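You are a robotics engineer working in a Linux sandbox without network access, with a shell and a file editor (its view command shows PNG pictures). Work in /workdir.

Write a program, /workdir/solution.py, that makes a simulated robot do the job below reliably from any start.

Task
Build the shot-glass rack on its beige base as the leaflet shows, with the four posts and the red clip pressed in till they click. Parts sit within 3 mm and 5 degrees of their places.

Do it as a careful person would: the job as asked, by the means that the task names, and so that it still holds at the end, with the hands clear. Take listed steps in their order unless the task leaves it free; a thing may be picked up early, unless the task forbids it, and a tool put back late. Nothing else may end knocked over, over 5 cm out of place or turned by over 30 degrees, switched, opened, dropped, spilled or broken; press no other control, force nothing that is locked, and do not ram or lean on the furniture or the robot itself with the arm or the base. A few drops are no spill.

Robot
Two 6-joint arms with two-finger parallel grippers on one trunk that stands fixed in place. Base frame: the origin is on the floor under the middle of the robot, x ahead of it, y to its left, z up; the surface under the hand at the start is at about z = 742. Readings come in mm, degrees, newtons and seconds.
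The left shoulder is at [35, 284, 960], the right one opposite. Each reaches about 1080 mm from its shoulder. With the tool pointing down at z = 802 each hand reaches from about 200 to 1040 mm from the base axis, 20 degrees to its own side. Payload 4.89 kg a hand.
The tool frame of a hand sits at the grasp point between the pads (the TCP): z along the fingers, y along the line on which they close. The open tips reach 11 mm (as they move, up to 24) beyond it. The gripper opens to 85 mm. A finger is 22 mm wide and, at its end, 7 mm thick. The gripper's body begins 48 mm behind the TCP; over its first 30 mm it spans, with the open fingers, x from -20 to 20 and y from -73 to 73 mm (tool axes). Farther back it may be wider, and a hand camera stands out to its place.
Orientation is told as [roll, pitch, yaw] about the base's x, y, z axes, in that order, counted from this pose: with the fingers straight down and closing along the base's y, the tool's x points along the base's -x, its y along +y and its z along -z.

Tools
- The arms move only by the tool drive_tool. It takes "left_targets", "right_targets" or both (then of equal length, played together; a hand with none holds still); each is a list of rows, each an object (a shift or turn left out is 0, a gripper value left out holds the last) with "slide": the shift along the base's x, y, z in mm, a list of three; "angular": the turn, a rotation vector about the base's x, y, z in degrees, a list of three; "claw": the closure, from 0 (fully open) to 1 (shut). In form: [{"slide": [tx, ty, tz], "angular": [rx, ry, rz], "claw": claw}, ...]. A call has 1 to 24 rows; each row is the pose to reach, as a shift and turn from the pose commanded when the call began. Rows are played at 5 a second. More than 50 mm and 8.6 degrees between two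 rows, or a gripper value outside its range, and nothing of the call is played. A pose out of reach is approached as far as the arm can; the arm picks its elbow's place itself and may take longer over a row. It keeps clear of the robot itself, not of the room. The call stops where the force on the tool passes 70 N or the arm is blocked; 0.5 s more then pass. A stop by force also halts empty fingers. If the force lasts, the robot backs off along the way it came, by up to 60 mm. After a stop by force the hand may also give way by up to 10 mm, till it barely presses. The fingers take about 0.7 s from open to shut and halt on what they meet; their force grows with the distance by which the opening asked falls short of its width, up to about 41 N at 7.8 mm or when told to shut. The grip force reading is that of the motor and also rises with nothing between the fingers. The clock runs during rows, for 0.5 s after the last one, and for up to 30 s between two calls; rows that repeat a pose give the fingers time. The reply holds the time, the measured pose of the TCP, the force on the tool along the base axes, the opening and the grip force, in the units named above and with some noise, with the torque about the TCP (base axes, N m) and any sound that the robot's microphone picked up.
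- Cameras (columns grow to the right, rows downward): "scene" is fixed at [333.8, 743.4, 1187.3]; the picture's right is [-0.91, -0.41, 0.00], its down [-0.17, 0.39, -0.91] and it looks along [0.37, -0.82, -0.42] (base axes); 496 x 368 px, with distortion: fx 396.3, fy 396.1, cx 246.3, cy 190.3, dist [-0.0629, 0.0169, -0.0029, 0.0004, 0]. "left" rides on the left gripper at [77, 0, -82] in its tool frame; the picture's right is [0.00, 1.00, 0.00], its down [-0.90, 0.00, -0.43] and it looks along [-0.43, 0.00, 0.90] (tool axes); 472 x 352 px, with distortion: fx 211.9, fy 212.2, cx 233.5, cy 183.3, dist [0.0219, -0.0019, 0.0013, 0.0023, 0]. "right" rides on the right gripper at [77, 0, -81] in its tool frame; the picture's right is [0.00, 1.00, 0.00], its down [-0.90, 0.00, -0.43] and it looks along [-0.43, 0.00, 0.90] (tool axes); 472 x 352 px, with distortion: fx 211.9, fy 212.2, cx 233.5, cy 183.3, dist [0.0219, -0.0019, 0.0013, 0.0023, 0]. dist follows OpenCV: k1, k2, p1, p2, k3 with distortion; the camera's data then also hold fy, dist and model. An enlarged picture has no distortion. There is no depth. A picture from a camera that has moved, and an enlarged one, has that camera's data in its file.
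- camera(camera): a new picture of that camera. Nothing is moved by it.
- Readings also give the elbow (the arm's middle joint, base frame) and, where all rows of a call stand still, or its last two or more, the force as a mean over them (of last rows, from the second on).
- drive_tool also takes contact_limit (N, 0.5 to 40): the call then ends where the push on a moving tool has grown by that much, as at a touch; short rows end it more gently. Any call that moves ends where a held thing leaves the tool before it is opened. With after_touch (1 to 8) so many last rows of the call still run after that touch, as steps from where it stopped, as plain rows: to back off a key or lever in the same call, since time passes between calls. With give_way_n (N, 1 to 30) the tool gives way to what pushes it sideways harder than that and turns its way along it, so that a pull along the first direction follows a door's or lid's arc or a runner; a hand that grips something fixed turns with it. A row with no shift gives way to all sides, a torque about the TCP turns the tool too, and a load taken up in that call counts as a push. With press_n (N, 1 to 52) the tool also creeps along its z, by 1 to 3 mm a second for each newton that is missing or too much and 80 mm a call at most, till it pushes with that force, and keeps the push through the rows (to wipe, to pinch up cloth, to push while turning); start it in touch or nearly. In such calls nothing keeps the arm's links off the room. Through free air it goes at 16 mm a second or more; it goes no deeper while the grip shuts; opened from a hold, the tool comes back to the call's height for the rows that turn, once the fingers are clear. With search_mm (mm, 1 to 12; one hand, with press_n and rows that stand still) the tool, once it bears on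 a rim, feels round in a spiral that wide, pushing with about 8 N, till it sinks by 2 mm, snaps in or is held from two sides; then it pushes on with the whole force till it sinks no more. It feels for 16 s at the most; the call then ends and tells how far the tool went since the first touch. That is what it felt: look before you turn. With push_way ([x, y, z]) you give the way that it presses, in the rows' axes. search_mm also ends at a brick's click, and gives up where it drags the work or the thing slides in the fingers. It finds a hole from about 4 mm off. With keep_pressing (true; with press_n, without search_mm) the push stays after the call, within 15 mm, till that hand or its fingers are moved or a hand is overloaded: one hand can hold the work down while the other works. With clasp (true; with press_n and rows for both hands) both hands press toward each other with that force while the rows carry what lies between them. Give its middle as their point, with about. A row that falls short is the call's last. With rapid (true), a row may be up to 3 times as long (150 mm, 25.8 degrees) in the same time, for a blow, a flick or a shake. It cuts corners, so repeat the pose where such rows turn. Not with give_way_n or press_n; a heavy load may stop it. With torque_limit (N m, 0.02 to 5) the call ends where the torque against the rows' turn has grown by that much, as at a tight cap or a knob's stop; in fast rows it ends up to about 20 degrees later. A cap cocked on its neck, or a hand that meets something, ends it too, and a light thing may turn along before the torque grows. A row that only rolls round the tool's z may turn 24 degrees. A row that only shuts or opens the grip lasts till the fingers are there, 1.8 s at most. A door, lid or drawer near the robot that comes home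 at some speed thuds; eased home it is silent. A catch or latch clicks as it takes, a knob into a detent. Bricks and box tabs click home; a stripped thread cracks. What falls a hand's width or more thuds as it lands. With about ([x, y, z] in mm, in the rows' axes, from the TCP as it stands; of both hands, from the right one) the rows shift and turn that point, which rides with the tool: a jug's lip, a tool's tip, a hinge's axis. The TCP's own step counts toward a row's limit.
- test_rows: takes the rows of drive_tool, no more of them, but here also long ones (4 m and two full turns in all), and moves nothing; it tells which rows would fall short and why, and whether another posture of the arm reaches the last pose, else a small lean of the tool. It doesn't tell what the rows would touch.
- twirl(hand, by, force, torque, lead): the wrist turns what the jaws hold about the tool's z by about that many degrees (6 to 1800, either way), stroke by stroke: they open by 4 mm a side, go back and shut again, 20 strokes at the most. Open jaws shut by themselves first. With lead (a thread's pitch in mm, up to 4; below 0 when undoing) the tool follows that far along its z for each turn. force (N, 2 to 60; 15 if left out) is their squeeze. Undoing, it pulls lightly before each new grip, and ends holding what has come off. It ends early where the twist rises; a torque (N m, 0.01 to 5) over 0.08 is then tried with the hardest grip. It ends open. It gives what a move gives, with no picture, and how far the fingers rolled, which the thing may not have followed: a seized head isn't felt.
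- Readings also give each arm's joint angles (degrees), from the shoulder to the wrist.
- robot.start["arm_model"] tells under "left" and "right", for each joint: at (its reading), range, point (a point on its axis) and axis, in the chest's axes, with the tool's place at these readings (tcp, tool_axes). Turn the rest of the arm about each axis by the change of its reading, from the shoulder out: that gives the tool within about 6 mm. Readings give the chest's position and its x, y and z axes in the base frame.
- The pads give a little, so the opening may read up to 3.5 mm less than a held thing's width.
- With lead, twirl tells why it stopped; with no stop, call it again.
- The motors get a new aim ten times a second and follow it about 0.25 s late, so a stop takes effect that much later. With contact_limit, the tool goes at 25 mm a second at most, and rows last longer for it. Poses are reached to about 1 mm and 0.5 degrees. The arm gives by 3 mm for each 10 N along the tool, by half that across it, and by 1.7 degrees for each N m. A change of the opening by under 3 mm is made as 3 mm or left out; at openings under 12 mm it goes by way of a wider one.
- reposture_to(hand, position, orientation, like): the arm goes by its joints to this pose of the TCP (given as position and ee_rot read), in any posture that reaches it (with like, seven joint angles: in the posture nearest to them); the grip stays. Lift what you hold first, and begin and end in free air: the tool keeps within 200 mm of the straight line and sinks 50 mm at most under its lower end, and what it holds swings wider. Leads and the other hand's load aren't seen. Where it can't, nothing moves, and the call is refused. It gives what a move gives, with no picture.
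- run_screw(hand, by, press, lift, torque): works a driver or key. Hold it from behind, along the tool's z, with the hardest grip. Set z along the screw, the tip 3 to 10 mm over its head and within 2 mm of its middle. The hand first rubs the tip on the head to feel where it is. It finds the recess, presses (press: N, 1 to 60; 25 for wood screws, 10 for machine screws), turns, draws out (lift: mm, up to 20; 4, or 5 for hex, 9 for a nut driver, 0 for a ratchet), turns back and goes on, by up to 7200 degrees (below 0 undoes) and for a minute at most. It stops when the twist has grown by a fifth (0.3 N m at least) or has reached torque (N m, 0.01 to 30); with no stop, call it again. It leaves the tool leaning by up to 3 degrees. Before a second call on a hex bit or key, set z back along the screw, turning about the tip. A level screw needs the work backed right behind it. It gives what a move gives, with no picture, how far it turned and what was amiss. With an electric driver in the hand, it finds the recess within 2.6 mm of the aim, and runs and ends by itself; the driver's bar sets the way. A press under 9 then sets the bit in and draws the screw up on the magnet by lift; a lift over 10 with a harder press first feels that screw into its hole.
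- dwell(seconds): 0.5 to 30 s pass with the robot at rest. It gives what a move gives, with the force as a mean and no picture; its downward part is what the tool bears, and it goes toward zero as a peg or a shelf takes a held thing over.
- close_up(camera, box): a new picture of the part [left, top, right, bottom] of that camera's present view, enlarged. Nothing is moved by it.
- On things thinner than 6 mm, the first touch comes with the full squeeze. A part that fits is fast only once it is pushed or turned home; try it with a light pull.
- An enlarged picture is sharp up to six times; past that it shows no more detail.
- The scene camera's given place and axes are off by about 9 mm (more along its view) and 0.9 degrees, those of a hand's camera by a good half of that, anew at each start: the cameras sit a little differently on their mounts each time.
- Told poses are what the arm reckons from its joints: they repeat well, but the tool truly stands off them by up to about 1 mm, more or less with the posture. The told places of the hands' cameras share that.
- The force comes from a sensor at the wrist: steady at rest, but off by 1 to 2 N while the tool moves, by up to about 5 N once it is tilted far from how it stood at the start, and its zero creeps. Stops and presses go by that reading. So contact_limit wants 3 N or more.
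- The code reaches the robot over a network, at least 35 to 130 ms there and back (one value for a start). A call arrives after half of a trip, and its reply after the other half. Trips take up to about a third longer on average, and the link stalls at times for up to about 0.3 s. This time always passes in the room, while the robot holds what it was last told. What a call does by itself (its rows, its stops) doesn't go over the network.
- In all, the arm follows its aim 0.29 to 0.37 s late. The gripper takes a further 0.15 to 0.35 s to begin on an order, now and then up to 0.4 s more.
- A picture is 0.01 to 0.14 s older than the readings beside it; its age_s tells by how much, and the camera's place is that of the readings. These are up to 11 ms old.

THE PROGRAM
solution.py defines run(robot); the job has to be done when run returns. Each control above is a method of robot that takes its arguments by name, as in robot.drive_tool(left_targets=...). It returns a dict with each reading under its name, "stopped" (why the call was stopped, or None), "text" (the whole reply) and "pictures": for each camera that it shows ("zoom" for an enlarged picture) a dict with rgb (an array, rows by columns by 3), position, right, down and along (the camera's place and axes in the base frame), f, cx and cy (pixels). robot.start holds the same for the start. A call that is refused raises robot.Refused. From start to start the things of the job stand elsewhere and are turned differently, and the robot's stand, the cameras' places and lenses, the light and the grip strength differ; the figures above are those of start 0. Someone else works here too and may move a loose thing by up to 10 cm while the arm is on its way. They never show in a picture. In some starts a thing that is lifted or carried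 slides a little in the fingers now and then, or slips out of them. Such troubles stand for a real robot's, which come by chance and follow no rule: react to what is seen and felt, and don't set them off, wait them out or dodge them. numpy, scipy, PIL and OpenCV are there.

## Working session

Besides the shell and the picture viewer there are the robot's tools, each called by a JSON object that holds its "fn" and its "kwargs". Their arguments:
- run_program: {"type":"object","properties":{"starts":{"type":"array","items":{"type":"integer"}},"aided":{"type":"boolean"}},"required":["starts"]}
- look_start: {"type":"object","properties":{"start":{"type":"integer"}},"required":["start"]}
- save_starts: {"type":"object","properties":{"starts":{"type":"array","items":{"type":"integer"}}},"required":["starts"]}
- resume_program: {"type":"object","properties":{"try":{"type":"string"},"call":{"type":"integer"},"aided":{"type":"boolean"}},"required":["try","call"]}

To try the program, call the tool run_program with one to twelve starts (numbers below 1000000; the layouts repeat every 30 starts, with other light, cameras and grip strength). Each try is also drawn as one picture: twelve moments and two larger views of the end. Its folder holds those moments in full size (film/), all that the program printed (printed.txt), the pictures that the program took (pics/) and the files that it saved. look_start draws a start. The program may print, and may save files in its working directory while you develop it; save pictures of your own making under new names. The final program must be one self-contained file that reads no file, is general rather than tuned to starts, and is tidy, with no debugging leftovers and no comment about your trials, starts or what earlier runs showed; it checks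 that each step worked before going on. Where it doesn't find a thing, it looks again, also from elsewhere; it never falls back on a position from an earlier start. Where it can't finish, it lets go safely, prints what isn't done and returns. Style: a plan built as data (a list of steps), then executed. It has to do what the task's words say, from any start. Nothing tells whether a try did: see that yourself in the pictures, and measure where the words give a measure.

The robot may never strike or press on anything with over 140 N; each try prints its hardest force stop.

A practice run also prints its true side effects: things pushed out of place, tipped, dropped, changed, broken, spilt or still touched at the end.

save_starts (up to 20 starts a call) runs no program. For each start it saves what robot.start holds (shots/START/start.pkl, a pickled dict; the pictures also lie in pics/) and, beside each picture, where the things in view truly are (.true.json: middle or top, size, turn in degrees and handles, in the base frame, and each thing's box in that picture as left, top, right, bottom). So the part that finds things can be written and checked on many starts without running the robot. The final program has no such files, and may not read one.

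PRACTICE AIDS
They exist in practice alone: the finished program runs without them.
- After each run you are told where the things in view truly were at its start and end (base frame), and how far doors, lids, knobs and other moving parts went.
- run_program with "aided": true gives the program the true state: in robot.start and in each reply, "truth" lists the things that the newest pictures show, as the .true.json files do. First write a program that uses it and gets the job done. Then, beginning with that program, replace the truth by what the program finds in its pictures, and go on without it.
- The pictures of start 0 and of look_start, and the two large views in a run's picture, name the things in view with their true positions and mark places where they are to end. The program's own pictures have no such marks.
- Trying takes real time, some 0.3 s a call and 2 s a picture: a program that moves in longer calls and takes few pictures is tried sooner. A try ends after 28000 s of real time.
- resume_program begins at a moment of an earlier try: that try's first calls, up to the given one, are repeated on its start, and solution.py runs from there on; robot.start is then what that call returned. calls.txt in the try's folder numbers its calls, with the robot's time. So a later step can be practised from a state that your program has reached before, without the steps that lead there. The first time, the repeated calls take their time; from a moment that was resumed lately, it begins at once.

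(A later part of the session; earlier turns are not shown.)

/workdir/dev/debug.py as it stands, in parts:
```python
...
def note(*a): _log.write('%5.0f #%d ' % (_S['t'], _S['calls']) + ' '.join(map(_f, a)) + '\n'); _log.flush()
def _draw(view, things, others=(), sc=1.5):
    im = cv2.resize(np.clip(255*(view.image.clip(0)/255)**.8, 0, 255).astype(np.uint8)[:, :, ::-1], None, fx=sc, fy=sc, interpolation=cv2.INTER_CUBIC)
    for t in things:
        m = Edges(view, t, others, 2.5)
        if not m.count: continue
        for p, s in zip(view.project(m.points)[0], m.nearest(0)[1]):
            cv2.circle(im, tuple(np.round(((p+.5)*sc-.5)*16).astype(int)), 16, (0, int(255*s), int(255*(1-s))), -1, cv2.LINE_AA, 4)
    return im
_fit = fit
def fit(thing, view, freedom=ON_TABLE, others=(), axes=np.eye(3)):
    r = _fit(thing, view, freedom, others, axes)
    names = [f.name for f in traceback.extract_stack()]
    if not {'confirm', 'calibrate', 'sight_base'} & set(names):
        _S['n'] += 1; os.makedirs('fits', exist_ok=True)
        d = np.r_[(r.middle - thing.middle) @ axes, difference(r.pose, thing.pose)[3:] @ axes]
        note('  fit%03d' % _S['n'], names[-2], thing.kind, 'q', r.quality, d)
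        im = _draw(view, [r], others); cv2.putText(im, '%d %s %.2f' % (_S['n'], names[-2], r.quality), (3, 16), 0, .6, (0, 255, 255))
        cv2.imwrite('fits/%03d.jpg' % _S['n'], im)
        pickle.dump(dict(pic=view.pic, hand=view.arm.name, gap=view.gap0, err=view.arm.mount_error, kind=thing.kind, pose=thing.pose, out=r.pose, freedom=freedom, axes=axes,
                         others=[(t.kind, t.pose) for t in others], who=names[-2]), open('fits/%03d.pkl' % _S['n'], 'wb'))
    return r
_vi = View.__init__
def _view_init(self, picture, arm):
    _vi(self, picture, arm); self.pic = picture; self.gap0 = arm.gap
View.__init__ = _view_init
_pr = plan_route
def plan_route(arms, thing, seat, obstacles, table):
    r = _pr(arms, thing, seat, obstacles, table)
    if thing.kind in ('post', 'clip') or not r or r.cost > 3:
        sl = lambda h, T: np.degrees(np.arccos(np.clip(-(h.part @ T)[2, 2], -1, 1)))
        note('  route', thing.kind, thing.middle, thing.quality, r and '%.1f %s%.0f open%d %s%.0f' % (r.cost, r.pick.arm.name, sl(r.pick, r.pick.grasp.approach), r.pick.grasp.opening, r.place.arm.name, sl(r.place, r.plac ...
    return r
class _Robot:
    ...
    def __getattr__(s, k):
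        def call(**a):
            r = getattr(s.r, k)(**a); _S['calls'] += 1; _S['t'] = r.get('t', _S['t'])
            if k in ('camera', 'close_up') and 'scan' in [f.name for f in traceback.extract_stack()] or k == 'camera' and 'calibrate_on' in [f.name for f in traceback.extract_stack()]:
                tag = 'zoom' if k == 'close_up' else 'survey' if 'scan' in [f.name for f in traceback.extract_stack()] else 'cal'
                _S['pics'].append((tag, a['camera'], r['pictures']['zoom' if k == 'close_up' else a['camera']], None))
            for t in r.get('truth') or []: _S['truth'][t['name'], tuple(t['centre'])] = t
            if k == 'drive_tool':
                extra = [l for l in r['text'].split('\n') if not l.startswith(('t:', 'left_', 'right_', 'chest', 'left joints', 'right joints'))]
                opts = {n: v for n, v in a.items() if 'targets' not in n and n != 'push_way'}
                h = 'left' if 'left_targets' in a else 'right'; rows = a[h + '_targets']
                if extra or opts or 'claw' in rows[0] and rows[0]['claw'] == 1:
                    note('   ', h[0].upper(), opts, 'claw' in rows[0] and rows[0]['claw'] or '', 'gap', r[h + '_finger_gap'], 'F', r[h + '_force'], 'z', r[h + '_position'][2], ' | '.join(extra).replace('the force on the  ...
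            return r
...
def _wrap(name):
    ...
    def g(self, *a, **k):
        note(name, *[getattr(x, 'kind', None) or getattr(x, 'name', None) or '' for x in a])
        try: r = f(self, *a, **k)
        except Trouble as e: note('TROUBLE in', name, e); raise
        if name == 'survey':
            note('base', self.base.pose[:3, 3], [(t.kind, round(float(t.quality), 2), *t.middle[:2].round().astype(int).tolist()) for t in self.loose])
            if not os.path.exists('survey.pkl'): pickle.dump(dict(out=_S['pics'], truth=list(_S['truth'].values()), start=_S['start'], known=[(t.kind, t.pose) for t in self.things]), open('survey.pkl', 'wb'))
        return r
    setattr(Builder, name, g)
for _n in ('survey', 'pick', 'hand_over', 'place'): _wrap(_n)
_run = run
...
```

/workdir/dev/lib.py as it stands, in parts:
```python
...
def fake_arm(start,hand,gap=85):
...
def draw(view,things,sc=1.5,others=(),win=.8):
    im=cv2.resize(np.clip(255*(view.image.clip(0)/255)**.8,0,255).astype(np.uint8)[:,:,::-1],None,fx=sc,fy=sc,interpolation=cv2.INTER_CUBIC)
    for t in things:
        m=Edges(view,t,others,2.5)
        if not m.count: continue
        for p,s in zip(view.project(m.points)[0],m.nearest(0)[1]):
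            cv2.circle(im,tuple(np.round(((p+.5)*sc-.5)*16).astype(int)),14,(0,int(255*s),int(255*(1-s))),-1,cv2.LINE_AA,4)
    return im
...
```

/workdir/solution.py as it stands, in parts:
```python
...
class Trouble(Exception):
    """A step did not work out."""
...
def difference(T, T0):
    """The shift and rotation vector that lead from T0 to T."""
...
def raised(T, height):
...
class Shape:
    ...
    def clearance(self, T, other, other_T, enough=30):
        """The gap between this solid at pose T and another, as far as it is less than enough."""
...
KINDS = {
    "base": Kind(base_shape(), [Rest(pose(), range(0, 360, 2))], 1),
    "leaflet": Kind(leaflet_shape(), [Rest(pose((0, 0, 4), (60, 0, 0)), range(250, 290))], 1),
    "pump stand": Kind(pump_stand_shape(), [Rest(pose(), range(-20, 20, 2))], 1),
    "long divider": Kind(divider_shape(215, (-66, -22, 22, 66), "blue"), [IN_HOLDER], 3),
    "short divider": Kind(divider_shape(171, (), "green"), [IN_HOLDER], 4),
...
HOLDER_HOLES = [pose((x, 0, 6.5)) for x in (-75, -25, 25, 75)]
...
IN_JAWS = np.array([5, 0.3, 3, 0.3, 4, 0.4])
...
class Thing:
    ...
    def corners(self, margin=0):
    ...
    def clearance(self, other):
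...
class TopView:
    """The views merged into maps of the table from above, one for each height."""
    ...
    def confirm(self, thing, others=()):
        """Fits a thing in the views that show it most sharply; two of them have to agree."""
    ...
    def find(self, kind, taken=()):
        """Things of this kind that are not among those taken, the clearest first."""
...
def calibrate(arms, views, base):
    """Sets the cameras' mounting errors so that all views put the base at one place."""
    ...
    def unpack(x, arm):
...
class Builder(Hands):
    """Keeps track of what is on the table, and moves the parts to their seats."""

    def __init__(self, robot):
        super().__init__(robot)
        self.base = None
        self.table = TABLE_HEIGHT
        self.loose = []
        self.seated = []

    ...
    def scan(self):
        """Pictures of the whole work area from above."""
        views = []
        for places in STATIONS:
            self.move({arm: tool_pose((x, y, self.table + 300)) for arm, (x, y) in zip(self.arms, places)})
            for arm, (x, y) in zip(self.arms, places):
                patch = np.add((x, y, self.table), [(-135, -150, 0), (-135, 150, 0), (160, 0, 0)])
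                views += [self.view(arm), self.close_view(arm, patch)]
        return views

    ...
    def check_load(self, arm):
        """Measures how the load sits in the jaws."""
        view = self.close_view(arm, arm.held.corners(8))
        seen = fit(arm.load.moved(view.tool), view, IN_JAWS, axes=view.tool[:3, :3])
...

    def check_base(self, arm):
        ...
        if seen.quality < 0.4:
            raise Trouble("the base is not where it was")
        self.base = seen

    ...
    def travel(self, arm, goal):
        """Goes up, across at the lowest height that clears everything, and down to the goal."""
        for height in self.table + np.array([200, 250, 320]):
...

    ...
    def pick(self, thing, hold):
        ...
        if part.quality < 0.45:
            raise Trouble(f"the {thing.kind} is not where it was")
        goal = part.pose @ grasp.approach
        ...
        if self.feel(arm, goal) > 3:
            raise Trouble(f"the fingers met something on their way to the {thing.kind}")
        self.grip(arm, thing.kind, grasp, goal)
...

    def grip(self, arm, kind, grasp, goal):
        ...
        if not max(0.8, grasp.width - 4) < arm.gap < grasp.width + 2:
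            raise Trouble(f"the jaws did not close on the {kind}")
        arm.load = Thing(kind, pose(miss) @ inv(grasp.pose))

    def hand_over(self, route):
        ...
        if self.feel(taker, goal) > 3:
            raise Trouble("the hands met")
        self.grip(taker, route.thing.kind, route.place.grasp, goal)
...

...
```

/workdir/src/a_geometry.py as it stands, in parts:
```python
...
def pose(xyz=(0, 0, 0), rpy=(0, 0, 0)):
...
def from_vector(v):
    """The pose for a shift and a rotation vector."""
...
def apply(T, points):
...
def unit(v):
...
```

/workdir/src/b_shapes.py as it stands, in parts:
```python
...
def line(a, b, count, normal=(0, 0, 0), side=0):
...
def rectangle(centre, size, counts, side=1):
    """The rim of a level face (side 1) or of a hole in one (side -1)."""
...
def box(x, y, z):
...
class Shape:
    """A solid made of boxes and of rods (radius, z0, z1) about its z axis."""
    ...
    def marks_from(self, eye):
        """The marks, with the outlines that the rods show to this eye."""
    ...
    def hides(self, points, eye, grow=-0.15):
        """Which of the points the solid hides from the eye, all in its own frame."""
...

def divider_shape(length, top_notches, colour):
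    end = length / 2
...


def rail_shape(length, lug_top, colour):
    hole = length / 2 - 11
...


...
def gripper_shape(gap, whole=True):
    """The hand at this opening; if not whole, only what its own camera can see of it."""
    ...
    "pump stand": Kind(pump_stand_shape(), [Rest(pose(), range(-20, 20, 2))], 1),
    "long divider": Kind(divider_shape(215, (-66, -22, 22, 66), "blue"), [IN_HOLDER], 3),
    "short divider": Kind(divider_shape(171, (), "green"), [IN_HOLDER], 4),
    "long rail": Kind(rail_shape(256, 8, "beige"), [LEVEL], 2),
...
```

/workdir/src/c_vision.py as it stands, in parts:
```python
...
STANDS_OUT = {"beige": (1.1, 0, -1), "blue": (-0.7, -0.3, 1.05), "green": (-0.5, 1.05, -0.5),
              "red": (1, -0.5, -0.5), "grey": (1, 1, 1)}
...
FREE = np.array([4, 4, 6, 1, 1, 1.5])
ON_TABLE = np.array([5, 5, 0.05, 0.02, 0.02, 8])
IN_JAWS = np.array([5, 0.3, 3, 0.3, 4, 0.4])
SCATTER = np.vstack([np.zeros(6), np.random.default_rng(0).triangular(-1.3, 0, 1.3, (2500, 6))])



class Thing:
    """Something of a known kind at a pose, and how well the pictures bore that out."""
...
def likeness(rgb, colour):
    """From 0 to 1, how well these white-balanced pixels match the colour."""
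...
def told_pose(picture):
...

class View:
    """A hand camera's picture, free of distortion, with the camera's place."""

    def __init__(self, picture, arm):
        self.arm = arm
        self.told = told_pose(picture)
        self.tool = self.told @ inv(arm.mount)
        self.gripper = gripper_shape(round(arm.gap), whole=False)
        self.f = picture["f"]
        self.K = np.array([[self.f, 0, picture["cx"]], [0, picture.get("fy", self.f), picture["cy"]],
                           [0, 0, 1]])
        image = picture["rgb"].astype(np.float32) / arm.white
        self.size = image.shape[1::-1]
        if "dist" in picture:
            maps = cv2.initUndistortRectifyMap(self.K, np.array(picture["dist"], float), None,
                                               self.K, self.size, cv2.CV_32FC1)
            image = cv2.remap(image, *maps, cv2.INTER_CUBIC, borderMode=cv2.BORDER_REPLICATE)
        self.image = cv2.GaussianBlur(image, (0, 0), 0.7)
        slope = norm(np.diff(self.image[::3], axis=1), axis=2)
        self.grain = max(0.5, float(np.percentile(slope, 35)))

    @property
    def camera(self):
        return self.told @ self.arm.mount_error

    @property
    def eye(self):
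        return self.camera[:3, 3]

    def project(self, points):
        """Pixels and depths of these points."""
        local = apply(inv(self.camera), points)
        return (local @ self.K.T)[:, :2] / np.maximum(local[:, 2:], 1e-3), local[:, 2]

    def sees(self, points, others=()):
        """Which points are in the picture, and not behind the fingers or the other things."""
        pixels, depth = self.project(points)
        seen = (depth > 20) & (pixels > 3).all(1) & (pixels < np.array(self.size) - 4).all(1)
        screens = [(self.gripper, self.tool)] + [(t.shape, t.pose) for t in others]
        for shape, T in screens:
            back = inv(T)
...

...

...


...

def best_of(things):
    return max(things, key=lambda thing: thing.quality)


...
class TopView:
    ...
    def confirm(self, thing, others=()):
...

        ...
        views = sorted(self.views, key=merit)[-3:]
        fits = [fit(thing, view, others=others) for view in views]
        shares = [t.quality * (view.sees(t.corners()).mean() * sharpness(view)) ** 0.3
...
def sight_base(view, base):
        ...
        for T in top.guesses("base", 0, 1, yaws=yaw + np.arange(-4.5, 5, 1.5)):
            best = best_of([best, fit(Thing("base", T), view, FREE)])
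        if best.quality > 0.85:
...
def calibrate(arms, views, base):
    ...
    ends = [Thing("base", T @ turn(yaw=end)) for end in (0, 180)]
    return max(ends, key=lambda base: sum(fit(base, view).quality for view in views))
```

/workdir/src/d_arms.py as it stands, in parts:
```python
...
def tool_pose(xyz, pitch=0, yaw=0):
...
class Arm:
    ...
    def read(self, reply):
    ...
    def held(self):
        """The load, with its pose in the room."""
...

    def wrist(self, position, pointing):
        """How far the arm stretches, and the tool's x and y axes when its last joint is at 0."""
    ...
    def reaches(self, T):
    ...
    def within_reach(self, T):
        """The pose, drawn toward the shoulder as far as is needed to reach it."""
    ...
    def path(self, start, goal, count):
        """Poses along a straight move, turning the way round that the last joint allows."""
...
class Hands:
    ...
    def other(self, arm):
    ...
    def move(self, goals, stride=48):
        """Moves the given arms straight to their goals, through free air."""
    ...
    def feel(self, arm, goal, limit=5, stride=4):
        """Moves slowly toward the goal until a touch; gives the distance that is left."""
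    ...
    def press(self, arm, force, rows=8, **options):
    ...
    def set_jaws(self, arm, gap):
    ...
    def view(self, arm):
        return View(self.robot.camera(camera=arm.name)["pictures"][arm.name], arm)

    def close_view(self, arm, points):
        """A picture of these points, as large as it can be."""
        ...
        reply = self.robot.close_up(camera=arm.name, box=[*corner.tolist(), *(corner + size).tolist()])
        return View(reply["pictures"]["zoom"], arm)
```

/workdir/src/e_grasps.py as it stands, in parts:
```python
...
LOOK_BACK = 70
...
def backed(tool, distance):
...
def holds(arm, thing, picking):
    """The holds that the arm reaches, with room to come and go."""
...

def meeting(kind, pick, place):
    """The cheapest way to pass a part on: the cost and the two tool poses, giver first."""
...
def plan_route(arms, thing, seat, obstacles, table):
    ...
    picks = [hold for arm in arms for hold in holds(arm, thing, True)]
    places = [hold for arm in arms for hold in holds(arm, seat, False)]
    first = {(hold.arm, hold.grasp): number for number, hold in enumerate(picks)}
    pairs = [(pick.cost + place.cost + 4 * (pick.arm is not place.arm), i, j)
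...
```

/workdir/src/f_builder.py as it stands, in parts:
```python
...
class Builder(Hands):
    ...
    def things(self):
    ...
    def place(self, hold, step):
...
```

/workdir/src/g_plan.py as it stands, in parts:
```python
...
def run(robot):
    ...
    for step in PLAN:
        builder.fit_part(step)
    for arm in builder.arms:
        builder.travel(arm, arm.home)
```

```bash
cd /workdir && python - <<'E'
import re
p='src/c_vision.py'; s=open(p).read()
a=s.index('class View:'); b=s.index('def best_of')
new='''class View:
    """A hand camera's picture, free of distortion, with the camera's place."""

    def __init__(self, picture, arm, other):
        self.arm = arm
        self.told = told_pose(picture)
        self.shift = np.eye(4)
        self.tool = self.told @ inv(arm.mount)
        self.hands = [(gripper_shape(round(arm.gap), whole=False), self.tool),
                      (gripper_shape(round(other.gap)), other.tool)]
        self.f = picture["f"]
        self.K = np.array([[self.f, 0, picture["cx"]], [0, picture.get("fy", self.f), picture["cy"]],
                           [0, 0, 1]])
        image = picture["rgb"].astype(np.float32) / arm.white
        self.size = image.shape[1::-1]
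        if "dist" in picture:
            maps = cv2.initUndistortRectifyMap(self.K, np.array(picture["dist"], float), None,
                                               self.K, self.size, cv2.CV_32FC1)
            image = cv2.remap(image, *maps, cv2.INTER_CUBIC, borderMode=cv2.BORDER_REPLICATE)
        self.image = cv2.GaussianBlur(image, (0, 0), 0.7)
        slope = norm(np.diff(self.image[::3], axis=1), axis=2)
        self.grain = max(0.5, float(np.percentile(slope, 35)))

    @property
    def camera(self):
        return self.shift @ self.told @ self.arm.mount_error

    @property
    def eye(self):
        return self.camera[:3, 3]

    def project(self, points):
        """Pixels and depths of these points."""
        local = apply(inv(self.camera), points)
        return (local @ self.K.T)[:, :2] / np.maximum(local[:, 2:], 1e-3), local[:, 2]

    def sees(self, points, others=()):
        """Which points are in the picture, and not behind the hands or the other things."""
        pixels, depth = self.project(points)
        seen = (depth > 20) & (pixels > 3).all(1) & (pixels < np.array(self.size) - 4).all(1)
        for shape, T in self.hands + [(t.shape, t.pose) for t in others]:
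            back = inv(T)
            seen[seen] = ~shape.hides(apply(back, points[seen]), apply(back, self.eye), 0.5)
        return seen

    def sample(self, pixels):
        if not pixels.size:
            return np.zeros((*pixels.shape[:2], 3), np.float32)
        pixels = pixels.astype(np.float32)
        return cv2.remap(self.image, pixels[..., 0], pixels[..., 1], cv2.INTER_CUBIC,
                         borderMode=cv2.BORDER_REPLICATE)

    def colours(self, points, others=()):
        """The colours at those of the points that are in sight."""
        return self.sample(self.project(points[self.sees(points, others)])[0][None])[0]

    def visible_marks(self, thing, others):
        eye = apply(inv(thing.pose), self.eye)
        marks = thing.shape.marks_from(eye)
        sight = unit(eye - marks[:, :3])
        facing = (marks[:, 6:9] * sight).sum(1) > 0.3 * norm(marks[:, 6:9], axis=1) - 1e-6
        facing &= np.abs((marks[:, 3:6] * sight).sum(1)) < 0.93
        marks = marks[facing & ~thing.shape.hides(marks[:, :3], eye)]
        return marks[self.sees(apply(thing.pose, marks[:, :3]), others)]

    def profiles(self, points, tangents, steps):
        """The colours across an edge at each point, and the way across it in the room."""
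        pixels, depth = self.project(points)
        along = unit(self.project(points + 0.1 * tangents)[0] - pixels)
        across = along[:, ::-1] * (1, -1)
        local = apply(inv(self.camera), points)
        way = np.c_[across, -(across * local[:, :2]).sum(1) / depth] @ self.camera[:3, :3].T
        strip = pixels[:, None] + steps[:, None] * across[:, None]
        return sum(self.sample(strip + k * along[:, None]) for k in (-1.2, 0, 1.2)) / 3, way

    @functools.cached_property
    def free(self):
        """1 where the picture shows the room, 0 where it shows a hand."""
        columns, rows = np.meshgrid(*(np.arange(2, n, 4) for n in self.size))
        rays = np.c_[columns.ravel(), rows.ravel(), np.ones(rows.size)] @ inv(self.K).T
        free = self.sees(apply(self.camera, 200 * rays)).reshape(rows.shape)
        return cv2.resize(cv2.erode(free.astype(np.float32), None), self.size)


class Edges:
    """The edges that the views show within reach mm of each visible mark of a thing."""

    def __init__(self, views, thing, others, reach):
        shown = [view.visible_marks(thing, others) for view in views]
        marks = np.vstack(shown)
        self.count = len(marks)
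        self.lengthwise = np.abs(marks[:, 3 + thing.shape.axis]) > 0.99
        if not self.enough:
            return
        self.points, tangents = apply(thing.pose, marks[:, :3]), marks[:, 3:6] @ thing.pose[:3, :3].T
        owner = np.repeat(np.arange(len(views)), [len(m) for m in shown])
        parts = [(view, owner == k) for k, view in enumerate(views)]
        self.pixel = np.concatenate([view.project(self.points[own])[1] / view.f for view, own in parts])
        half = np.ceil(max(3, reach / np.percentile(self.pixel, 25))) + 1
        steps = np.arange(-half, half + 0.1, 0.5)
        profiles = [view.profiles(self.points[own], tangents[own], steps) for view, own in parts]
        profile, self.way = map(np.concatenate, zip(*profiles))

        change = profile[:, 2:] - profile[:, :-2]
        slope = norm(change, axis=2)
        before, slope, after = slope[:, :-2], slope[:, 1:-1], slope[:, 2:]
        rising = change[:, 1:-1] @ np.float32(STANDS_OUT[thing.shape.colour]) * marks[:, 9:]
        grain = np.array([view.grain for view in views])[owner, None]
        peak = slope * ((slope >= before) & (slope > after) & (rising >= 0) & (slope > 1.5 * grain + 1))
        self.strength = np.sqrt(peak / np.maximum(peak.max(1, keepdims=True), 1e-6))
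        between = 0.25 * (before - after) / np.minimum(before - 2 * slope + after, -1e-6)
        self.offsets = (steps[2:-2] + np.clip(between, -0.5, 0.5)) * self.pixel[:, None]

    @property
    def enough(self):
        return self.count >= 10 and (~self.lengthwise).sum() >= 4

    def jacobian(self, frame):
        """How far each mark moves toward its edge as the thing shifts and turns in the frame."""
        way = self.way @ frame[:3, :3]
        return np.c_[way, np.radians(np.cross(apply(inv(frame), self.points), way))]

    def support(self, shifts):
        """How well the edges bear out each column of shifts of the marks."""
        spread = int(2 * (0.7 / np.median(self.pixel) + 0.6))
        near = np.pad(self.strength.astype(np.float32), ((0, 0), (spread + 1,) * 2))
        near = cv2.blur(cv2.dilate(near, np.ones((1, 2 * spread + 1))), (spread | 1, 1))
        index = np.round(2 * shifts / self.pixel[:, None]).astype(int) + near.shape[1] // 2
        found = np.take_along_axis(near, np.clip(index, 0, near.shape[1] - 1), 1)
        return sum(found[group].mean(0) for group in self.groups())

    def nearest(self, window):
        """For each mark, the offset and strength of the best edge within the window."""
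        window = np.maximum(window, 0.3 + 0.5 * self.pixel[:, None])
        strength = self.strength * (np.abs(self.offsets) < window)
        best = np.arange(self.count), (strength * np.exp(-(self.offsets / window) ** 2)).argmax(1)
        return self.offsets[best], strength[best]

    def groups(self):
        """The marks along the shape's axis and those across it, as far as there are enough."""
        return [group for group in (self.lengthwise, ~self.lengthwise) if group.sum() > 3]


def fit(thing, views, freedom=ON_TABLE, others=(), axes=np.eye(3)):
    """Moves a thing, within its freedom about these axes, until its edges meet the views'.

    The quality is the share of marks that found their edge, along the shape's axis or across
    it, whichever is less, lowered where the colour is wrong.
    """
    frame = pose(thing.middle)
    frame[:3, :3] = axes
    reach = freedom[:3].max()
    edges = Edges(views, thing, others, 1.5 * reach)
    if not edges.enough:
        return Thing(thing.kind, thing.pose, 0)
    limits = np.minimum(freedom, np.repeat([reach, np.degrees(reach / thing.shape.radius)], 3))
    trials = SCATTER * limits
    v = trials[edges.support(edges.jacobian(frame) @ trials.T).argmax()].copy()
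    for window in (2, 1.3, 0.9, 0.7, None):
        moved = thing.moved(frame @ from_vector(v) @ inv(frame))
        edges = Edges(views, moved, others, 2.5)
        if not edges.enough:
            return Thing(thing.kind, thing.pose, 0)
        offset, strength = edges.nearest(window or 0)
        if window is None:
            break
        jacobian, noise = edges.jacobian(frame @ pose(v[:3])), 0.15 + 0.3 * edges.pixel
        step = np.zeros(6)
        for scale in (1, 0.5, 0.25):
            miss = (offset - jacobian @ step) / np.maximum(noise, window * scale)
            weight = 0.2 * strength / noise ** 2 / (1 + miss ** 2) ** 2
            normal = jacobian.T @ (jacobian * weight[:, None]) + np.diag(freedom ** -2.0)
            step = np.linalg.solve(normal, jacobian.T @ (weight * offset) - v / freedom ** 2)
        v += step
    moved.quality = min(strength[group].sum() / (group.sum() + 2) for group in edges.groups())
    colours = np.vstack([view.colours(apply(moved.pose, thing.shape.spots), others) for view in views])
    if len(colours):
        moved.quality *= min(1, 2 * likeness(colours, thing.shape.colour).mean())
    return moved


'''
s=s[:a]+new+s[b:]
s=s.replace('fit(thing, view, others=others) for','fit(thing, [view], others=others) for').replace('fit(Thing("base", T), view, FREE)','fit(Thing("base", T), [view], FREE)').replace('fit(base, view).quality','fit(base, [view]).quality')
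s=s.replace('''IN_JAWS = np.array([5, 0.3, 3, 0.3, 4, 0.4])
''','''IN_JAWS = np.array([5, 1, 5, 0.7, 4, 0.7])
NEARLY = np.array([2.5, 2.5, 2.5, 0.3, 0.3, 0.4])
''').replace('(2500, 6))])\n\n\n\n','(2500, 6))])\n\n\n')
open(p,'w').write(s)

p='src/b_shapes.py'; s=open(p).read()
a=s.index('def divider_shape'); b=s.index('def rail_shape')
s=s[:a]+'''def divider_shape(length, notches, notches_up, colour):
    end = length / 2
    stops = [2.5 - end - 5, *notches, end + 2.5]
    teeth = [(a + 2.5, b - 2.5) for a, b in zip(stops, stops[1:])]
    whole = [(-end, end)]
    upper, lower = (teeth, whole) if notches_up else (whole, teeth)
    boxes, marks = [], []
    for spans, rim, inward in ((upper, 50, -1), (lower, 0, 1)):
        for a, b in spans:
            boxes += [box((a, b), (-2, 2), (25, rim + 3 * inward)),
                      box((a + 3, b - 3), (-2, 2), (25 + inward, rim))]
            count = int((b - a) / 8)
            if rim:
                marks += rectangle(((a + b) / 2, 0, rim), (b - a - 4, 4), (count, 0))
            for s in (-1, 1):
                marks += line((a + 4, 2 * s, rim), (b - 4, 2 * s, rim), count // 2, (0, s, 0))
                for x, y in itertools.product((a, b), (-2, 2)):
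                    marks += line((x, y, 25 - 3 * inward), (x, y, rim + 4 * inward), 4, (0, s, 0))
    for s in (-1, 1):
        marks += line((end * s, -1.2, 47), (end * s, 1.2, 47), 5, (0, 0, 1), s)
    spots = [(x, 0, 49) for x in np.linspace(8 - end, end - 8, 13)]
    return Shape(boxes, marks=marks, spots=spots, colour=colour)


'''+s[b:]
s=s.replace('stops = [2.5 - end - 5,','stops = [-end - 2.5,')
s=s.replace('divider_shape(215, (-66, -22, 22, 66), "blue")','divider_shape(215, (-66, -22, 22, 66), True, "blue")').replace('divider_shape(171, (), "green")','divider_shape(171, (-44, 0, 44), False, "green")')
open(p,'w').write(s)

p='src/d_arms.py'; s=open(p).read()
s=s.replace('''        return View(self.robot.camera(camera=arm.name)["pictures"][arm.name], arm)''','''        return View(self.robot.camera(camera=arm.name)["pictures"][arm.name], arm, self.other(arm))''').replace('View(reply["pictures"]["zoom"], arm)','View(reply["pictures"]["zoom"], arm, self.other(arm))')
open(p,'w').write(s)
E
cat dev/sv.py dev/t4.py dev/t9.py
```

```text
from lib import *
def survey(s,verbose=False):
    d=load(sorted(glob.glob(f'runs/*_start{s}/survey.pkl'))[-1]);arms={h:Arm(h,d['start']) for h in('left','right')}
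    V=[(tag,h,View(p,arms[h])) for tag,h,p,_ in d['out']];sv=[v for t,h,v in V if t=='survey'];zv=[v for t,h,v in V if t=='zoom'];cv=[v for t,h,v in V if t=='cal']
    top=TopView(sv,741.5,(400,-300),(880,300));g=top.guesses('base',0,1)
    B=calibrate(list(arms.values()),cv,Thing('base',g[0]))
    if verbose: print('base',B.pose[:3,3],yaw_of(B.pose),[np.mean([fit(Thing('base',B.pose@turn(yaw=e)),v).quality for v in cv]).round(2) for e in(0,180)],[(t['centre'],t['yaw']) for t in d['truth'] if 'base' in t['name']])
    d['arms']=list(arms.values());d['cv']=cv
    return d,sv,zv,B
def show(v,sc=1): return draw(v,[],sc)
from sv import *
for s in map(int,sys.argv[1:]):
    t0=time.time();d,sv,zv,B=survey(s)
    top=TopView(sv+zv,B.pose[2,3],(420,-560),(980,640));known=[B];line=[]
    for k,K in list(KINDS.items())[1:]:
        f=top.find(k,known);known+=[t for t in f[:K.count] if t.quality>.52 or k!='post']
        line.append(k[:7]+' '+' '.join('%.2f'%t.quality for t in f[:K.count])+' | '+' '.join('%.2f'%t.quality for t in f[K.count:K.count+1]))
        if k=='post':
            H=[t for t in known if t.kind=='post holder'][0]
            f=[top.confirm(Thing('post',H.pose@h)) for h in HOLDER_HOLES];line.append('st '+' '.join('%.2f'%t.quality for t in f));known+=[t for t in f if t.quality>.5]
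    print(s,round(time.time()-t0),' ; '.join(line))
    pickle.dump([(t.kind,t.pose) for t in known],open(f'dev/known{s}.pkl','wb'))
    for t in d['truth']:
        e=min(norm(x.middle-t['centre']) for x in known)
        if e>2.5 and 'base' not in t['name']: print('   miss',t['name'],t['centre'],round(e,1))
from sv import *
SEATS={'long divider':[pose((0,y,6)) for y in(0,44,-44)],'short divider':[pose((x,0,6),(0,0,90)) for x in(-66,-22,22,66)],'clip':[pose((0,-102,20))],
'post':[pose((x,y,30)) for x,y in CORNERS],'long rail':[pose((0,y,82)) for y in(95,-95)],'short rail':[pose((x,0,82),(0,0,90)) for x in(117,-117)]}
def desc(r):
    if not r: return '--'
    sl=lambda h,p:np.degrees(np.arccos(np.clip(-(h.part@(h.grasp.approach if p else h.grasp.pose))[2,2],-1,1)))
    return '%.1f:%s%.0f%s%.0f'%(r.cost,r.pick.arm.name[0].upper(),sl(r.pick,1),r.place.arm.name[0].upper(),sl(r.place,0))
for s in map(int,sys.argv[1:]):
    st=load(f'shots/{s}/start.pkl');arms=[Arm(n,st) for n in('left','right')]
    K=[Thing(k,T) for k,T in load(f'dev/known{s}.pkl')];B=K[0];t0=time.time()
    for kind,seats in SEATS.items():
        line=[]
        if kind=='post':
            for t in [t for t in K if t.kind==kind]:
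                print('    ',t.middle.round(),[desc(plan_route(arms,t,Thing(kind,B.pose@S),K,B.pose[2,3])) for S in seats])
            K=[t for t in K if t.kind!='post']+[Thing(kind,B.pose@S) for S in seats];continue
        loose=[t for t in K if t.kind==kind]
        for S in seats:
            seat=Thing(kind,B.pose@S);R=[r for r in[plan_route(arms,t,seat,K,B.pose[2,3]) for t in loose] if r]
            r=min(R,key=lambda r:r.cost,default=None);line.append(desc(r))
            if r: loose.remove(r.thing);K.remove(r.thing);K.append(seat)
        print(s,kind,' '.join(line),end=' | ' if kind not in('clip','short rail') else '\n')
    print('time',round(time.time()-t0))
```

```bash
cd /workdir && cat > src/f_builder.py <<'E'
# ---------------------------------------------------------------- skills

TABLE_HEIGHT = 741.5
WORK_AREA = (400, -560), (980, 600)
STATIONS = [((540, 390), (540, -130)), ((790, 390), (790, -130)),
            ((790, 130), (790, -390)), ((540, 130), (540, -390))]
HOVER = 14


class Builder(Hands):
    """Keeps track of what is on the table, and moves the parts to their seats."""

    def __init__(self, robot):
        super().__init__(robot)
        self.base = None
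        self.table = TABLE_HEIGHT
        self.loose = []
        self.seated = []

    @property
    def rack(self):
        return [self.base] + [part.moved(self.base.pose) for part in self.seated]

    @property
    def things(self):
        return self.rack + self.loose

    # ------------------------------------------------------------ finding things

    def scan(self):
        """Pictures of the whole work area from above."""
        views = []
        for places in STATIONS:
            self.move({arm: tool_pose((x, y, self.table + 300)) for arm, (x, y) in zip(self.arms, places)})
            for arm, (x, y) in zip(self.arms, places):
                patch = np.add((x, y, self.table), [(-135, -150, 0), (-135, 150, 0), (160, 0, 0)])
                views += [self.view(arm), self.close_view(arm, patch)]
        return views

    def calibrate_on(self, base):
        views = []
        for arm in self.arms:
            for yaw, pitch in ((-90, 18), (0, -25), (70, 10)):
                T = tool_pose(base.middle, pitch, yaw * arm.side) @ pose((-17, 0, -200))
                other = self.other(arm)
                self.move({arm: arm.within_reach(T), other: other.home})
                views.append(self.view(arm))
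        self.base = calibrate(self.arms, views, base)
        self.table = self.base.pose[2, 3]

    def survey(self):
        views = self.scan()
        if not self.base:
            guesses = TopView(views, self.table, *WORK_AREA).guesses("base", 0, 1)
            self.calibrate_on(Thing("base", guesses[0]))
        top = TopView(views, self.table, *WORK_AREA)
        self.loose = []
        for kind in list(KINDS)[1:]:
            found = top.find(kind, self.things)
            if kind == "post":
                found += [top.confirm(Thing(kind, holder.pose @ hole)) for hole in HOLDER_HOLES
                          for holder in self.loose if holder.kind == "post holder"]
                found.sort(key=lambda t: -t.quality)
            count = KINDS[kind].count - sum(t.kind == kind for t in self.seated)
            self.loose += [t for t in found[:count] if t.quality > 0.3]

    def look_at(self, arm, thing, others):
        return fit(thing, [self.close_view(arm, thing.corners(12))], others=others)

    def inspect(self, arm, part, freedom, axes):
        """Finds the base anew, and a part on or over it, with both hands' cameras."""
        own, side = (self.close_view(eye, part.corners(50)) for eye in (arm, self.other(arm)))
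        screens = self.rack[1:] + [part]
        base = fit(self.base, [own], others=screens)
        seen = fit(base, [side], NEARLY, screens)
        if min(base.quality, seen.quality) < 0.4:
            raise Trouble("the base is not where it was")
        self.base = base
        side.shift = base.pose @ inv(seen.pose)
        return fit(part, [own, side], freedom, self.rack, axes)

    def check_load(self, arm):
        """Measures how the load sits in the jaws."""
        view = self.close_view(arm, arm.held.corners(8))
        seen = fit(arm.held, [view], IN_JAWS, axes=arm.tool[:3, :3])
        if seen.quality > 0.4:
            arm.load = seen.moved(inv(arm.tool))

    # ------------------------------------------------------------ moving about

    def room(self, arm, T):
        """How far the hand and its load would be from everything else at this pose."""
        other = self.other(arm)
        obstacles = [(t.shape, t.pose) for t in self.things] + other.solids(other.tool)
        return min(shape.clearance(at, *obstacle) for shape, at in arm.solids(T) for obstacle in obstacles)

    def travel(self, arm, goal):
        """Goes up, across at the lowest height that clears everything, and down to the goal."""
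        for height in self.table + np.array([170, 200, 250, 320]):
            start, end = (arm.within_reach(raised(T, max(0, height - T[2, 3]))) for T in (arm.tool, goal))
            if all(self.room(arm, T) > 15 for T in arm.path(start, end, 10)):
                break
        for T in (start, end, goal):
            if np.abs(difference(T, arm.tool)).max() > 2:
                self.move({arm: T})

    def make_way(self, arm):
        other = self.other(arm)
        self.travel(other, other.home)

    def watch(self, arm, seat):
        """Brings the other hand to where it sees the seat from the side of this hand's jaws."""
        watcher, options = self.other(arm), []
        for angle in range(-30, 121, 15):
            T = tool_pose(seat.middle + (0, 0, 20), -35, -angle * watcher.side) @ pose((50, 0, -233))
            if watcher.reaches(T):
                cost = abs(T[:3, 1] @ arm.tool[:3, 1]) + ((angle - 45) / 110) ** 2
                options.append((cost + (30 - self.room(watcher, T)) / 10, angle, T))
        self.travel(watcher, min(options)[2])

    # ------------------------------------------------------------ handling parts

    def pick(self, thing, hold):
        arm, grasp = hold.arm, hold.grasp
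        self.make_way(arm)
        self.travel(arm, backed(hold.part @ grasp.approach, LOOK_BACK))
        self.set_jaws(arm, grasp.opening)
        others = [t for t in self.things if t is not thing]
        part = self.look_at(arm, Thing(thing.kind, hold.part), others)
        self.loose.remove(thing)
        if part.quality < 0.45:
            raise Trouble(f"the {thing.kind} is not where it was")
        goal = part.pose @ grasp.approach
        self.move({arm: backed(goal, 45)})
        if self.feel(arm, goal) > 3:
            raise Trouble(f"the fingers met something on their way to the {thing.kind}")
        self.grip(arm, thing.kind, grasp, goal)
        self.move({arm: raised(arm.tool, LOOK_BACK)})

    def grip(self, arm, kind, grasp, goal):
        miss = apply(inv(arm.tool), goal[:3, 3]) * (1, 0, 1)
        self.set_jaws(arm, 0)
        if not max(0.8, grasp.width - 4) < arm.gap < grasp.width + 2:
            raise Trouble(f"the jaws did not close on the {kind}")
        arm.load = Thing(kind, pose(miss) @ inv(grasp.pose))

    def hand_over(self, route):
        giver, taker = route.pick.arm, route.place.arm
        offered, taken = route.meeting
        self.travel(giver, offered)
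        self.check_load(giver)
        goal = giver.held.pose @ route.pick.grasp.pose @ inv(offered) @ taken
        self.set_jaws(taker, route.place.grasp.opening)
        self.move({taker: backed(goal, 110)})
        self.move({taker: backed(goal, 45)})
        if self.feel(taker, goal) > 3:
            raise Trouble("the hands met")
        self.grip(taker, route.thing.kind, route.place.grasp, goal)
        giver.load = None
        self.set_jaws(giver, route.pick.grasp.width + 16)
        self.move({giver: backed(giver.tool, 80)})
        self.make_way(taker)

    def line_up(self, arm, seat, height):
        """Brings the load over its seat, by sight; gives the tool's pose for the seated part."""
        for _ in range(4):
            seen = self.inspect(arm, arm.held, IN_JAWS, arm.tool[:3, :3])
            if seen.quality < 0.4:
                raise Trouble(f"the {seen.kind} does not sit well in the jaws")
            arm.load = seen.moved(inv(arm.tool))
            goal = self.base.pose @ seat @ inv(arm.load.pose)
            miss = np.abs(difference(raised(goal, height), arm.tool))
            if miss[:3].max() < 4 and miss[3:].max() < 2:
                break
            self.move({arm: raised(goal, height)})
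        return goal

    def place(self, hold, step):
        arm, seat = hold.arm, inv(self.base.pose) @ hold.part
        self.travel(arm, raised(hold.part @ inv(arm.load.pose), step.depth + HOVER))
        self.watch(arm, Thing(step.kind, hold.part))
        for attempt in range(3):
            goal = self.line_up(arm, seat, step.depth + HOVER)
            self.move({arm: raised(goal, step.depth + 4)})
            self.feel(arm, raised(goal, -2), 6)
            left = arm.tool[2, 3] - goal[2, 3]
            note('left', left, difference(goal, arm.tool))
            if left < (3 if step.push < 20 else 10):
                break
            self.move({arm: raised(goal, step.depth + HOVER)})
        self.press(arm, step.push, 8 if step.push < 20 else 20)
        note('pressed', difference(goal, arm.tool))
        arm.load = None
        self.set_jaws(arm, hold.grasp.opening)
        self.move({arm: raised(arm.tool, LOOK_BACK)})
        part = Thing(step.kind, self.base.pose @ seat)
        seen = self.inspect(arm, part, IN_JAWS, part.pose[:3, :3])
        note('seated', seen.quality, difference(inv(self.base.pose @ seat) @ seen.pose, np.eye(4)))
        self.seated.append(Thing(step.kind, step.seat))

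    def fit_part(self, step):
        seat = Thing(step.kind, self.base.pose @ step.seat)
        routes = [plan_route(self.arms, t, seat, self.things, self.table) for t in self.loose if t.kind == step.kind]
        route = min(filter(None, routes), key=lambda r: r.cost, default=None)
        if not route:
            raise Trouble(f"no {step.kind} is found within reach")
        self.pick(route.thing, route.pick)
        if route.meeting:
            self.hand_over(route)
        self.place(route.place, step)

    def recover(self):
        for arm in self.arms:
            if arm.load and arm.gap > 1:
                self.travel(arm, tool_pose((400, 300 * arm.side, 900)))
                self.feel(arm, raised(arm.tool, -160))
            arm.load = None
            self.set_jaws(arm, min(85, arm.gap + 16))
            self.move({arm: backed(arm.tool, 50)})
        for arm in self.arms:
            self.travel(arm, arm.home)
            self.set_jaws(arm, 85)
        self.survey()


E
python - <<'E'
p='/workdir/src/g_plan.py'; s=open(p).read()
s=s.replace('''        builder.fit_part(step)
''','''        for attempt in range(2):
            try:
                builder.fit_part(step)
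                break
            except Trouble as trouble:
                if "no " in str(trouble)[:3]:
                    break
                builder.recover()
''')
open(p,'w').write(s)
p='/workdir/src/d_arms.py'; s=open(p).read()
s=s.replace('''    def wrist(self''','''    def solids(self, T):
        """The shapes and poses of the hand and its load, were the tool at T."""
        load = [(self.load.shape, T @ self.load.pose)] if self.load else []
        return [(gripper_shape(round(self.gap)), T)] + load

    def wrist(self''')
open(p,'w').write(s)
p='/workdir/src/e_grasps.py'; s=open(p).read()
s=s.replace('''    places = [hold for arm in arms for hold in holds(arm, seat, False)]
''','''    places = [hold._replace(cost=hold.cost + blindness(hold, obstacles[0]))
              for arm in arms for hold in holds(arm, seat, False)]
''').replace('''def meeting(kind''','''def blindness(hold, base):
    """The cost of placing a part with the hand's camera away from the base."""
    eye = apply(hold.part @ hold.grasp.pose, (77, 0, 0))
    return max(0, norm((eye - base.middle)[:2]) - 110) / 25


def meeting(kind''')
open(p,'w').write(s)

p='/workdir/dev/debug.py'; s=open(p).read()
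a=s.index('def _draw'); b=s.index('_pr = plan_route')
s=s[:a]+'''def _draw(view, things, others=(), sc=1.5):
    im = cv2.resize(np.clip(255*(view.image.clip(0)/255)**.8, 0, 255).astype(np.uint8)[:, :, ::-1], None, fx=sc, fy=sc, interpolation=cv2.INTER_CUBIC)
    for t in things:
        m = Edges([view], t, others, 2.5)
        if not m.enough: continue
        for p, s in zip(view.project(m.points)[0], m.nearest(0)[1]):
            cv2.circle(im, tuple(np.round(((p+.5)*sc-.5)*16).astype(int)), 16, (0, int(255*s), int(255*(1-s))), -1, cv2.LINE_AA, 4)
    return im
def _pack(view): return dict(pic=view.pic, hand=view.arm.name, gap=view.gap0, err=view.arm.mount_error, shift=view.shift, other=view.other0)
_fit = fit
def fit(thing, views, freedom=ON_TABLE, others=(), axes=np.eye(3)):
    r = _fit(thing, views, freedom, others, axes)
    names = [f.name for f in traceback.extract_stack()]
    if not {'confirm', 'calibrate', 'sight_base', 'survey'} & set(names):
        _S['n'] += 1; os.makedirs('fits', exist_ok=True)
        d = np.r_[(r.middle - thing.middle) @ axes, difference(r.pose, thing.pose)[3:] @ axes]
        note('  fit%03d' % _S['n'], names[-2], thing.kind, 'q', r.quality, d)
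        if thing.kind != 'base' or r.quality < .5:
            im = np.hstack([cv2.resize(_draw(v, [r], others), (708, 528)) for v in views[:2]]); cv2.putText(im, '%s %.2f' % (names[-2], r.quality), (60, 16), 0, .6, (0, 255, 255))
            cv2.imwrite('fits/%03d.jpg' % _S['n'], im)
            pickle.dump(dict(views=[_pack(v) for v in views], kind=thing.kind, pose=thing.pose, out=r.pose, freedom=freedom, axes=axes,
                         others=[(t.kind, t.pose) for t in others], who=names[-2]), open('fits/%03d.pkl' % _S['n'], 'wb'))
    return r
_vi = View.__init__
def _view_init(self, picture, arm, other):
    _vi(self, picture, arm, other); self.pic = picture; self.gap0 = arm.gap; self.other0 = (other.gap, other.tool)
View.__init__ = _view_init
_scan = Builder.scan
def _scan2(self):
    _S['truth'] = {}; views = _scan(self); _S['views'] = views; return views
Builder.scan = _scan2
'''+s[b:]
a=s.index("            if k in ('camera', 'close_up') and"); b=s.index("            for t in r.get('truth')")
s=s[:a]+s[b:]
s=s.replace("""            if not os.path.exists('survey.pkl'): pickle.dump(dict(out=_S['pics'], truth=list(_S['truth'].values()), start=_S['start'], known=[(t.kind, t.pose) for t in self.things]), open('survey.pkl', 'wb'))""",
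"""            _S['sv'] = _S.get('sv', -1) + 1
            pickle.dump(dict(views=[_pack(v) for v in _S['views']], truth=list(_S['truth'].values()), start=_S['start'], seated=[(t.kind, t.pose) for t in self.seated], known=[(t.kind, t.pose) for t in self.things]), open('scan%d.pkl' % _S['sv'], 'wb'))""")
s=s.replace("('survey', 'pick', 'hand_over', 'place')","('survey', 'pick', 'hand_over', 'place', 'recover')")
open(p,'w').write(s)
p='/workdir/dev/lib.py'; s=open(p).read()
s=s.replace("""m=Edges(view,t,others,2.5)
        if not m.count""","""m=Edges([view],t,others,2.5)
        if not m.enough""")
s+='''def unpack(v,start):
    a=fake_arm(start,v['hand'],v['gap']);a.mount_error=v['err']
    w=View(v['pic'],a,types.SimpleNamespace(gap=v['other'][0],tool=v['other'][1]));w.shift=v['shift'];return w
def run_dir(tag): return sorted(glob.glob(f'/workdir/runs/{tag}*'))[-1]
def get_fit(tag,n):
    r=run_dir(tag);d=load(f'{r}/fits/{n:03d}.pkl');st=load(f'{r}/scan0.pkl')['start']
    d['V']=[unpack(v,st) for v in d['views']];d['O']=[Thing(*o) for o in d['others']];d['T']=Thing(d['kind'],d['pose']);return d
def get_scan(tag,n):
    d=load(f'{run_dir(tag)}/scan{n}.pkl');d['V']=[unpack(v,d['start']) for v in d['views']];d['K']=[Thing(*o) for o in d['known']];return d
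'''
open(p,'w').write(s)
p='/workdir/dev/sv.py'; s=open(p).read()
s=s.replace("glob.glob(f'runs/*_start{s}/survey.pkl'))[-1]","glob.glob(f'runs/008_start{s}/survey.pkl'))[-1]").replace("View(p,arms[h])","View(p,arms[h],types.SimpleNamespace(gap=85,tool=pose((0,0,3000))))")
open(p,'w').write(s)
E
dev/build.sh dev/debug.py && python -m pyflakes solution.py 2>/dev/null | head; python dev/t4.py 0 1
```

```text
0 20 leaflet 0.39 | 0.20 ; pump st 0.74 | 0.36 ; long di 0.61 0.44 0.39 |  ; short d 0.58 0.57 0.53 0.49 |  ; long ra 0.75 0.74 |  ; short r 0.73 0.67 | 0.34 ; clip 0.53 | 0.40 ; post ho 0.64 | 0.24 ; post 0.61 0.38 0.36 0.35 | 0.35 ; st 0.72 0.24 0.83 0.76
   miss short rail [630.0, 237.0, 749.0] 3.0
   miss corner post [855.0, 216.0, 751.0] 2.7
1 18 leaflet 0.41 |  ; pump st 0.63 | 0.17 ; long di 0.56 0.54 0.53 |  ; short d 0.59 0.59 0.58 0.56 |  ; long ra 0.66 0.64 |  ; short r 0.73 0.58 | 0.37 ; clip 0.54 | 0.34 ; post ho 0.71 | 0.47 ; post 0.85 0.79 0.69 0.42 | 0.39 ; st 0.82 0.03 0.16 0.20
   miss long divider [576.0, -390.0, 771.0] 3.3
   miss short divider [608.0, -258.0, 771.0] 2.8
```

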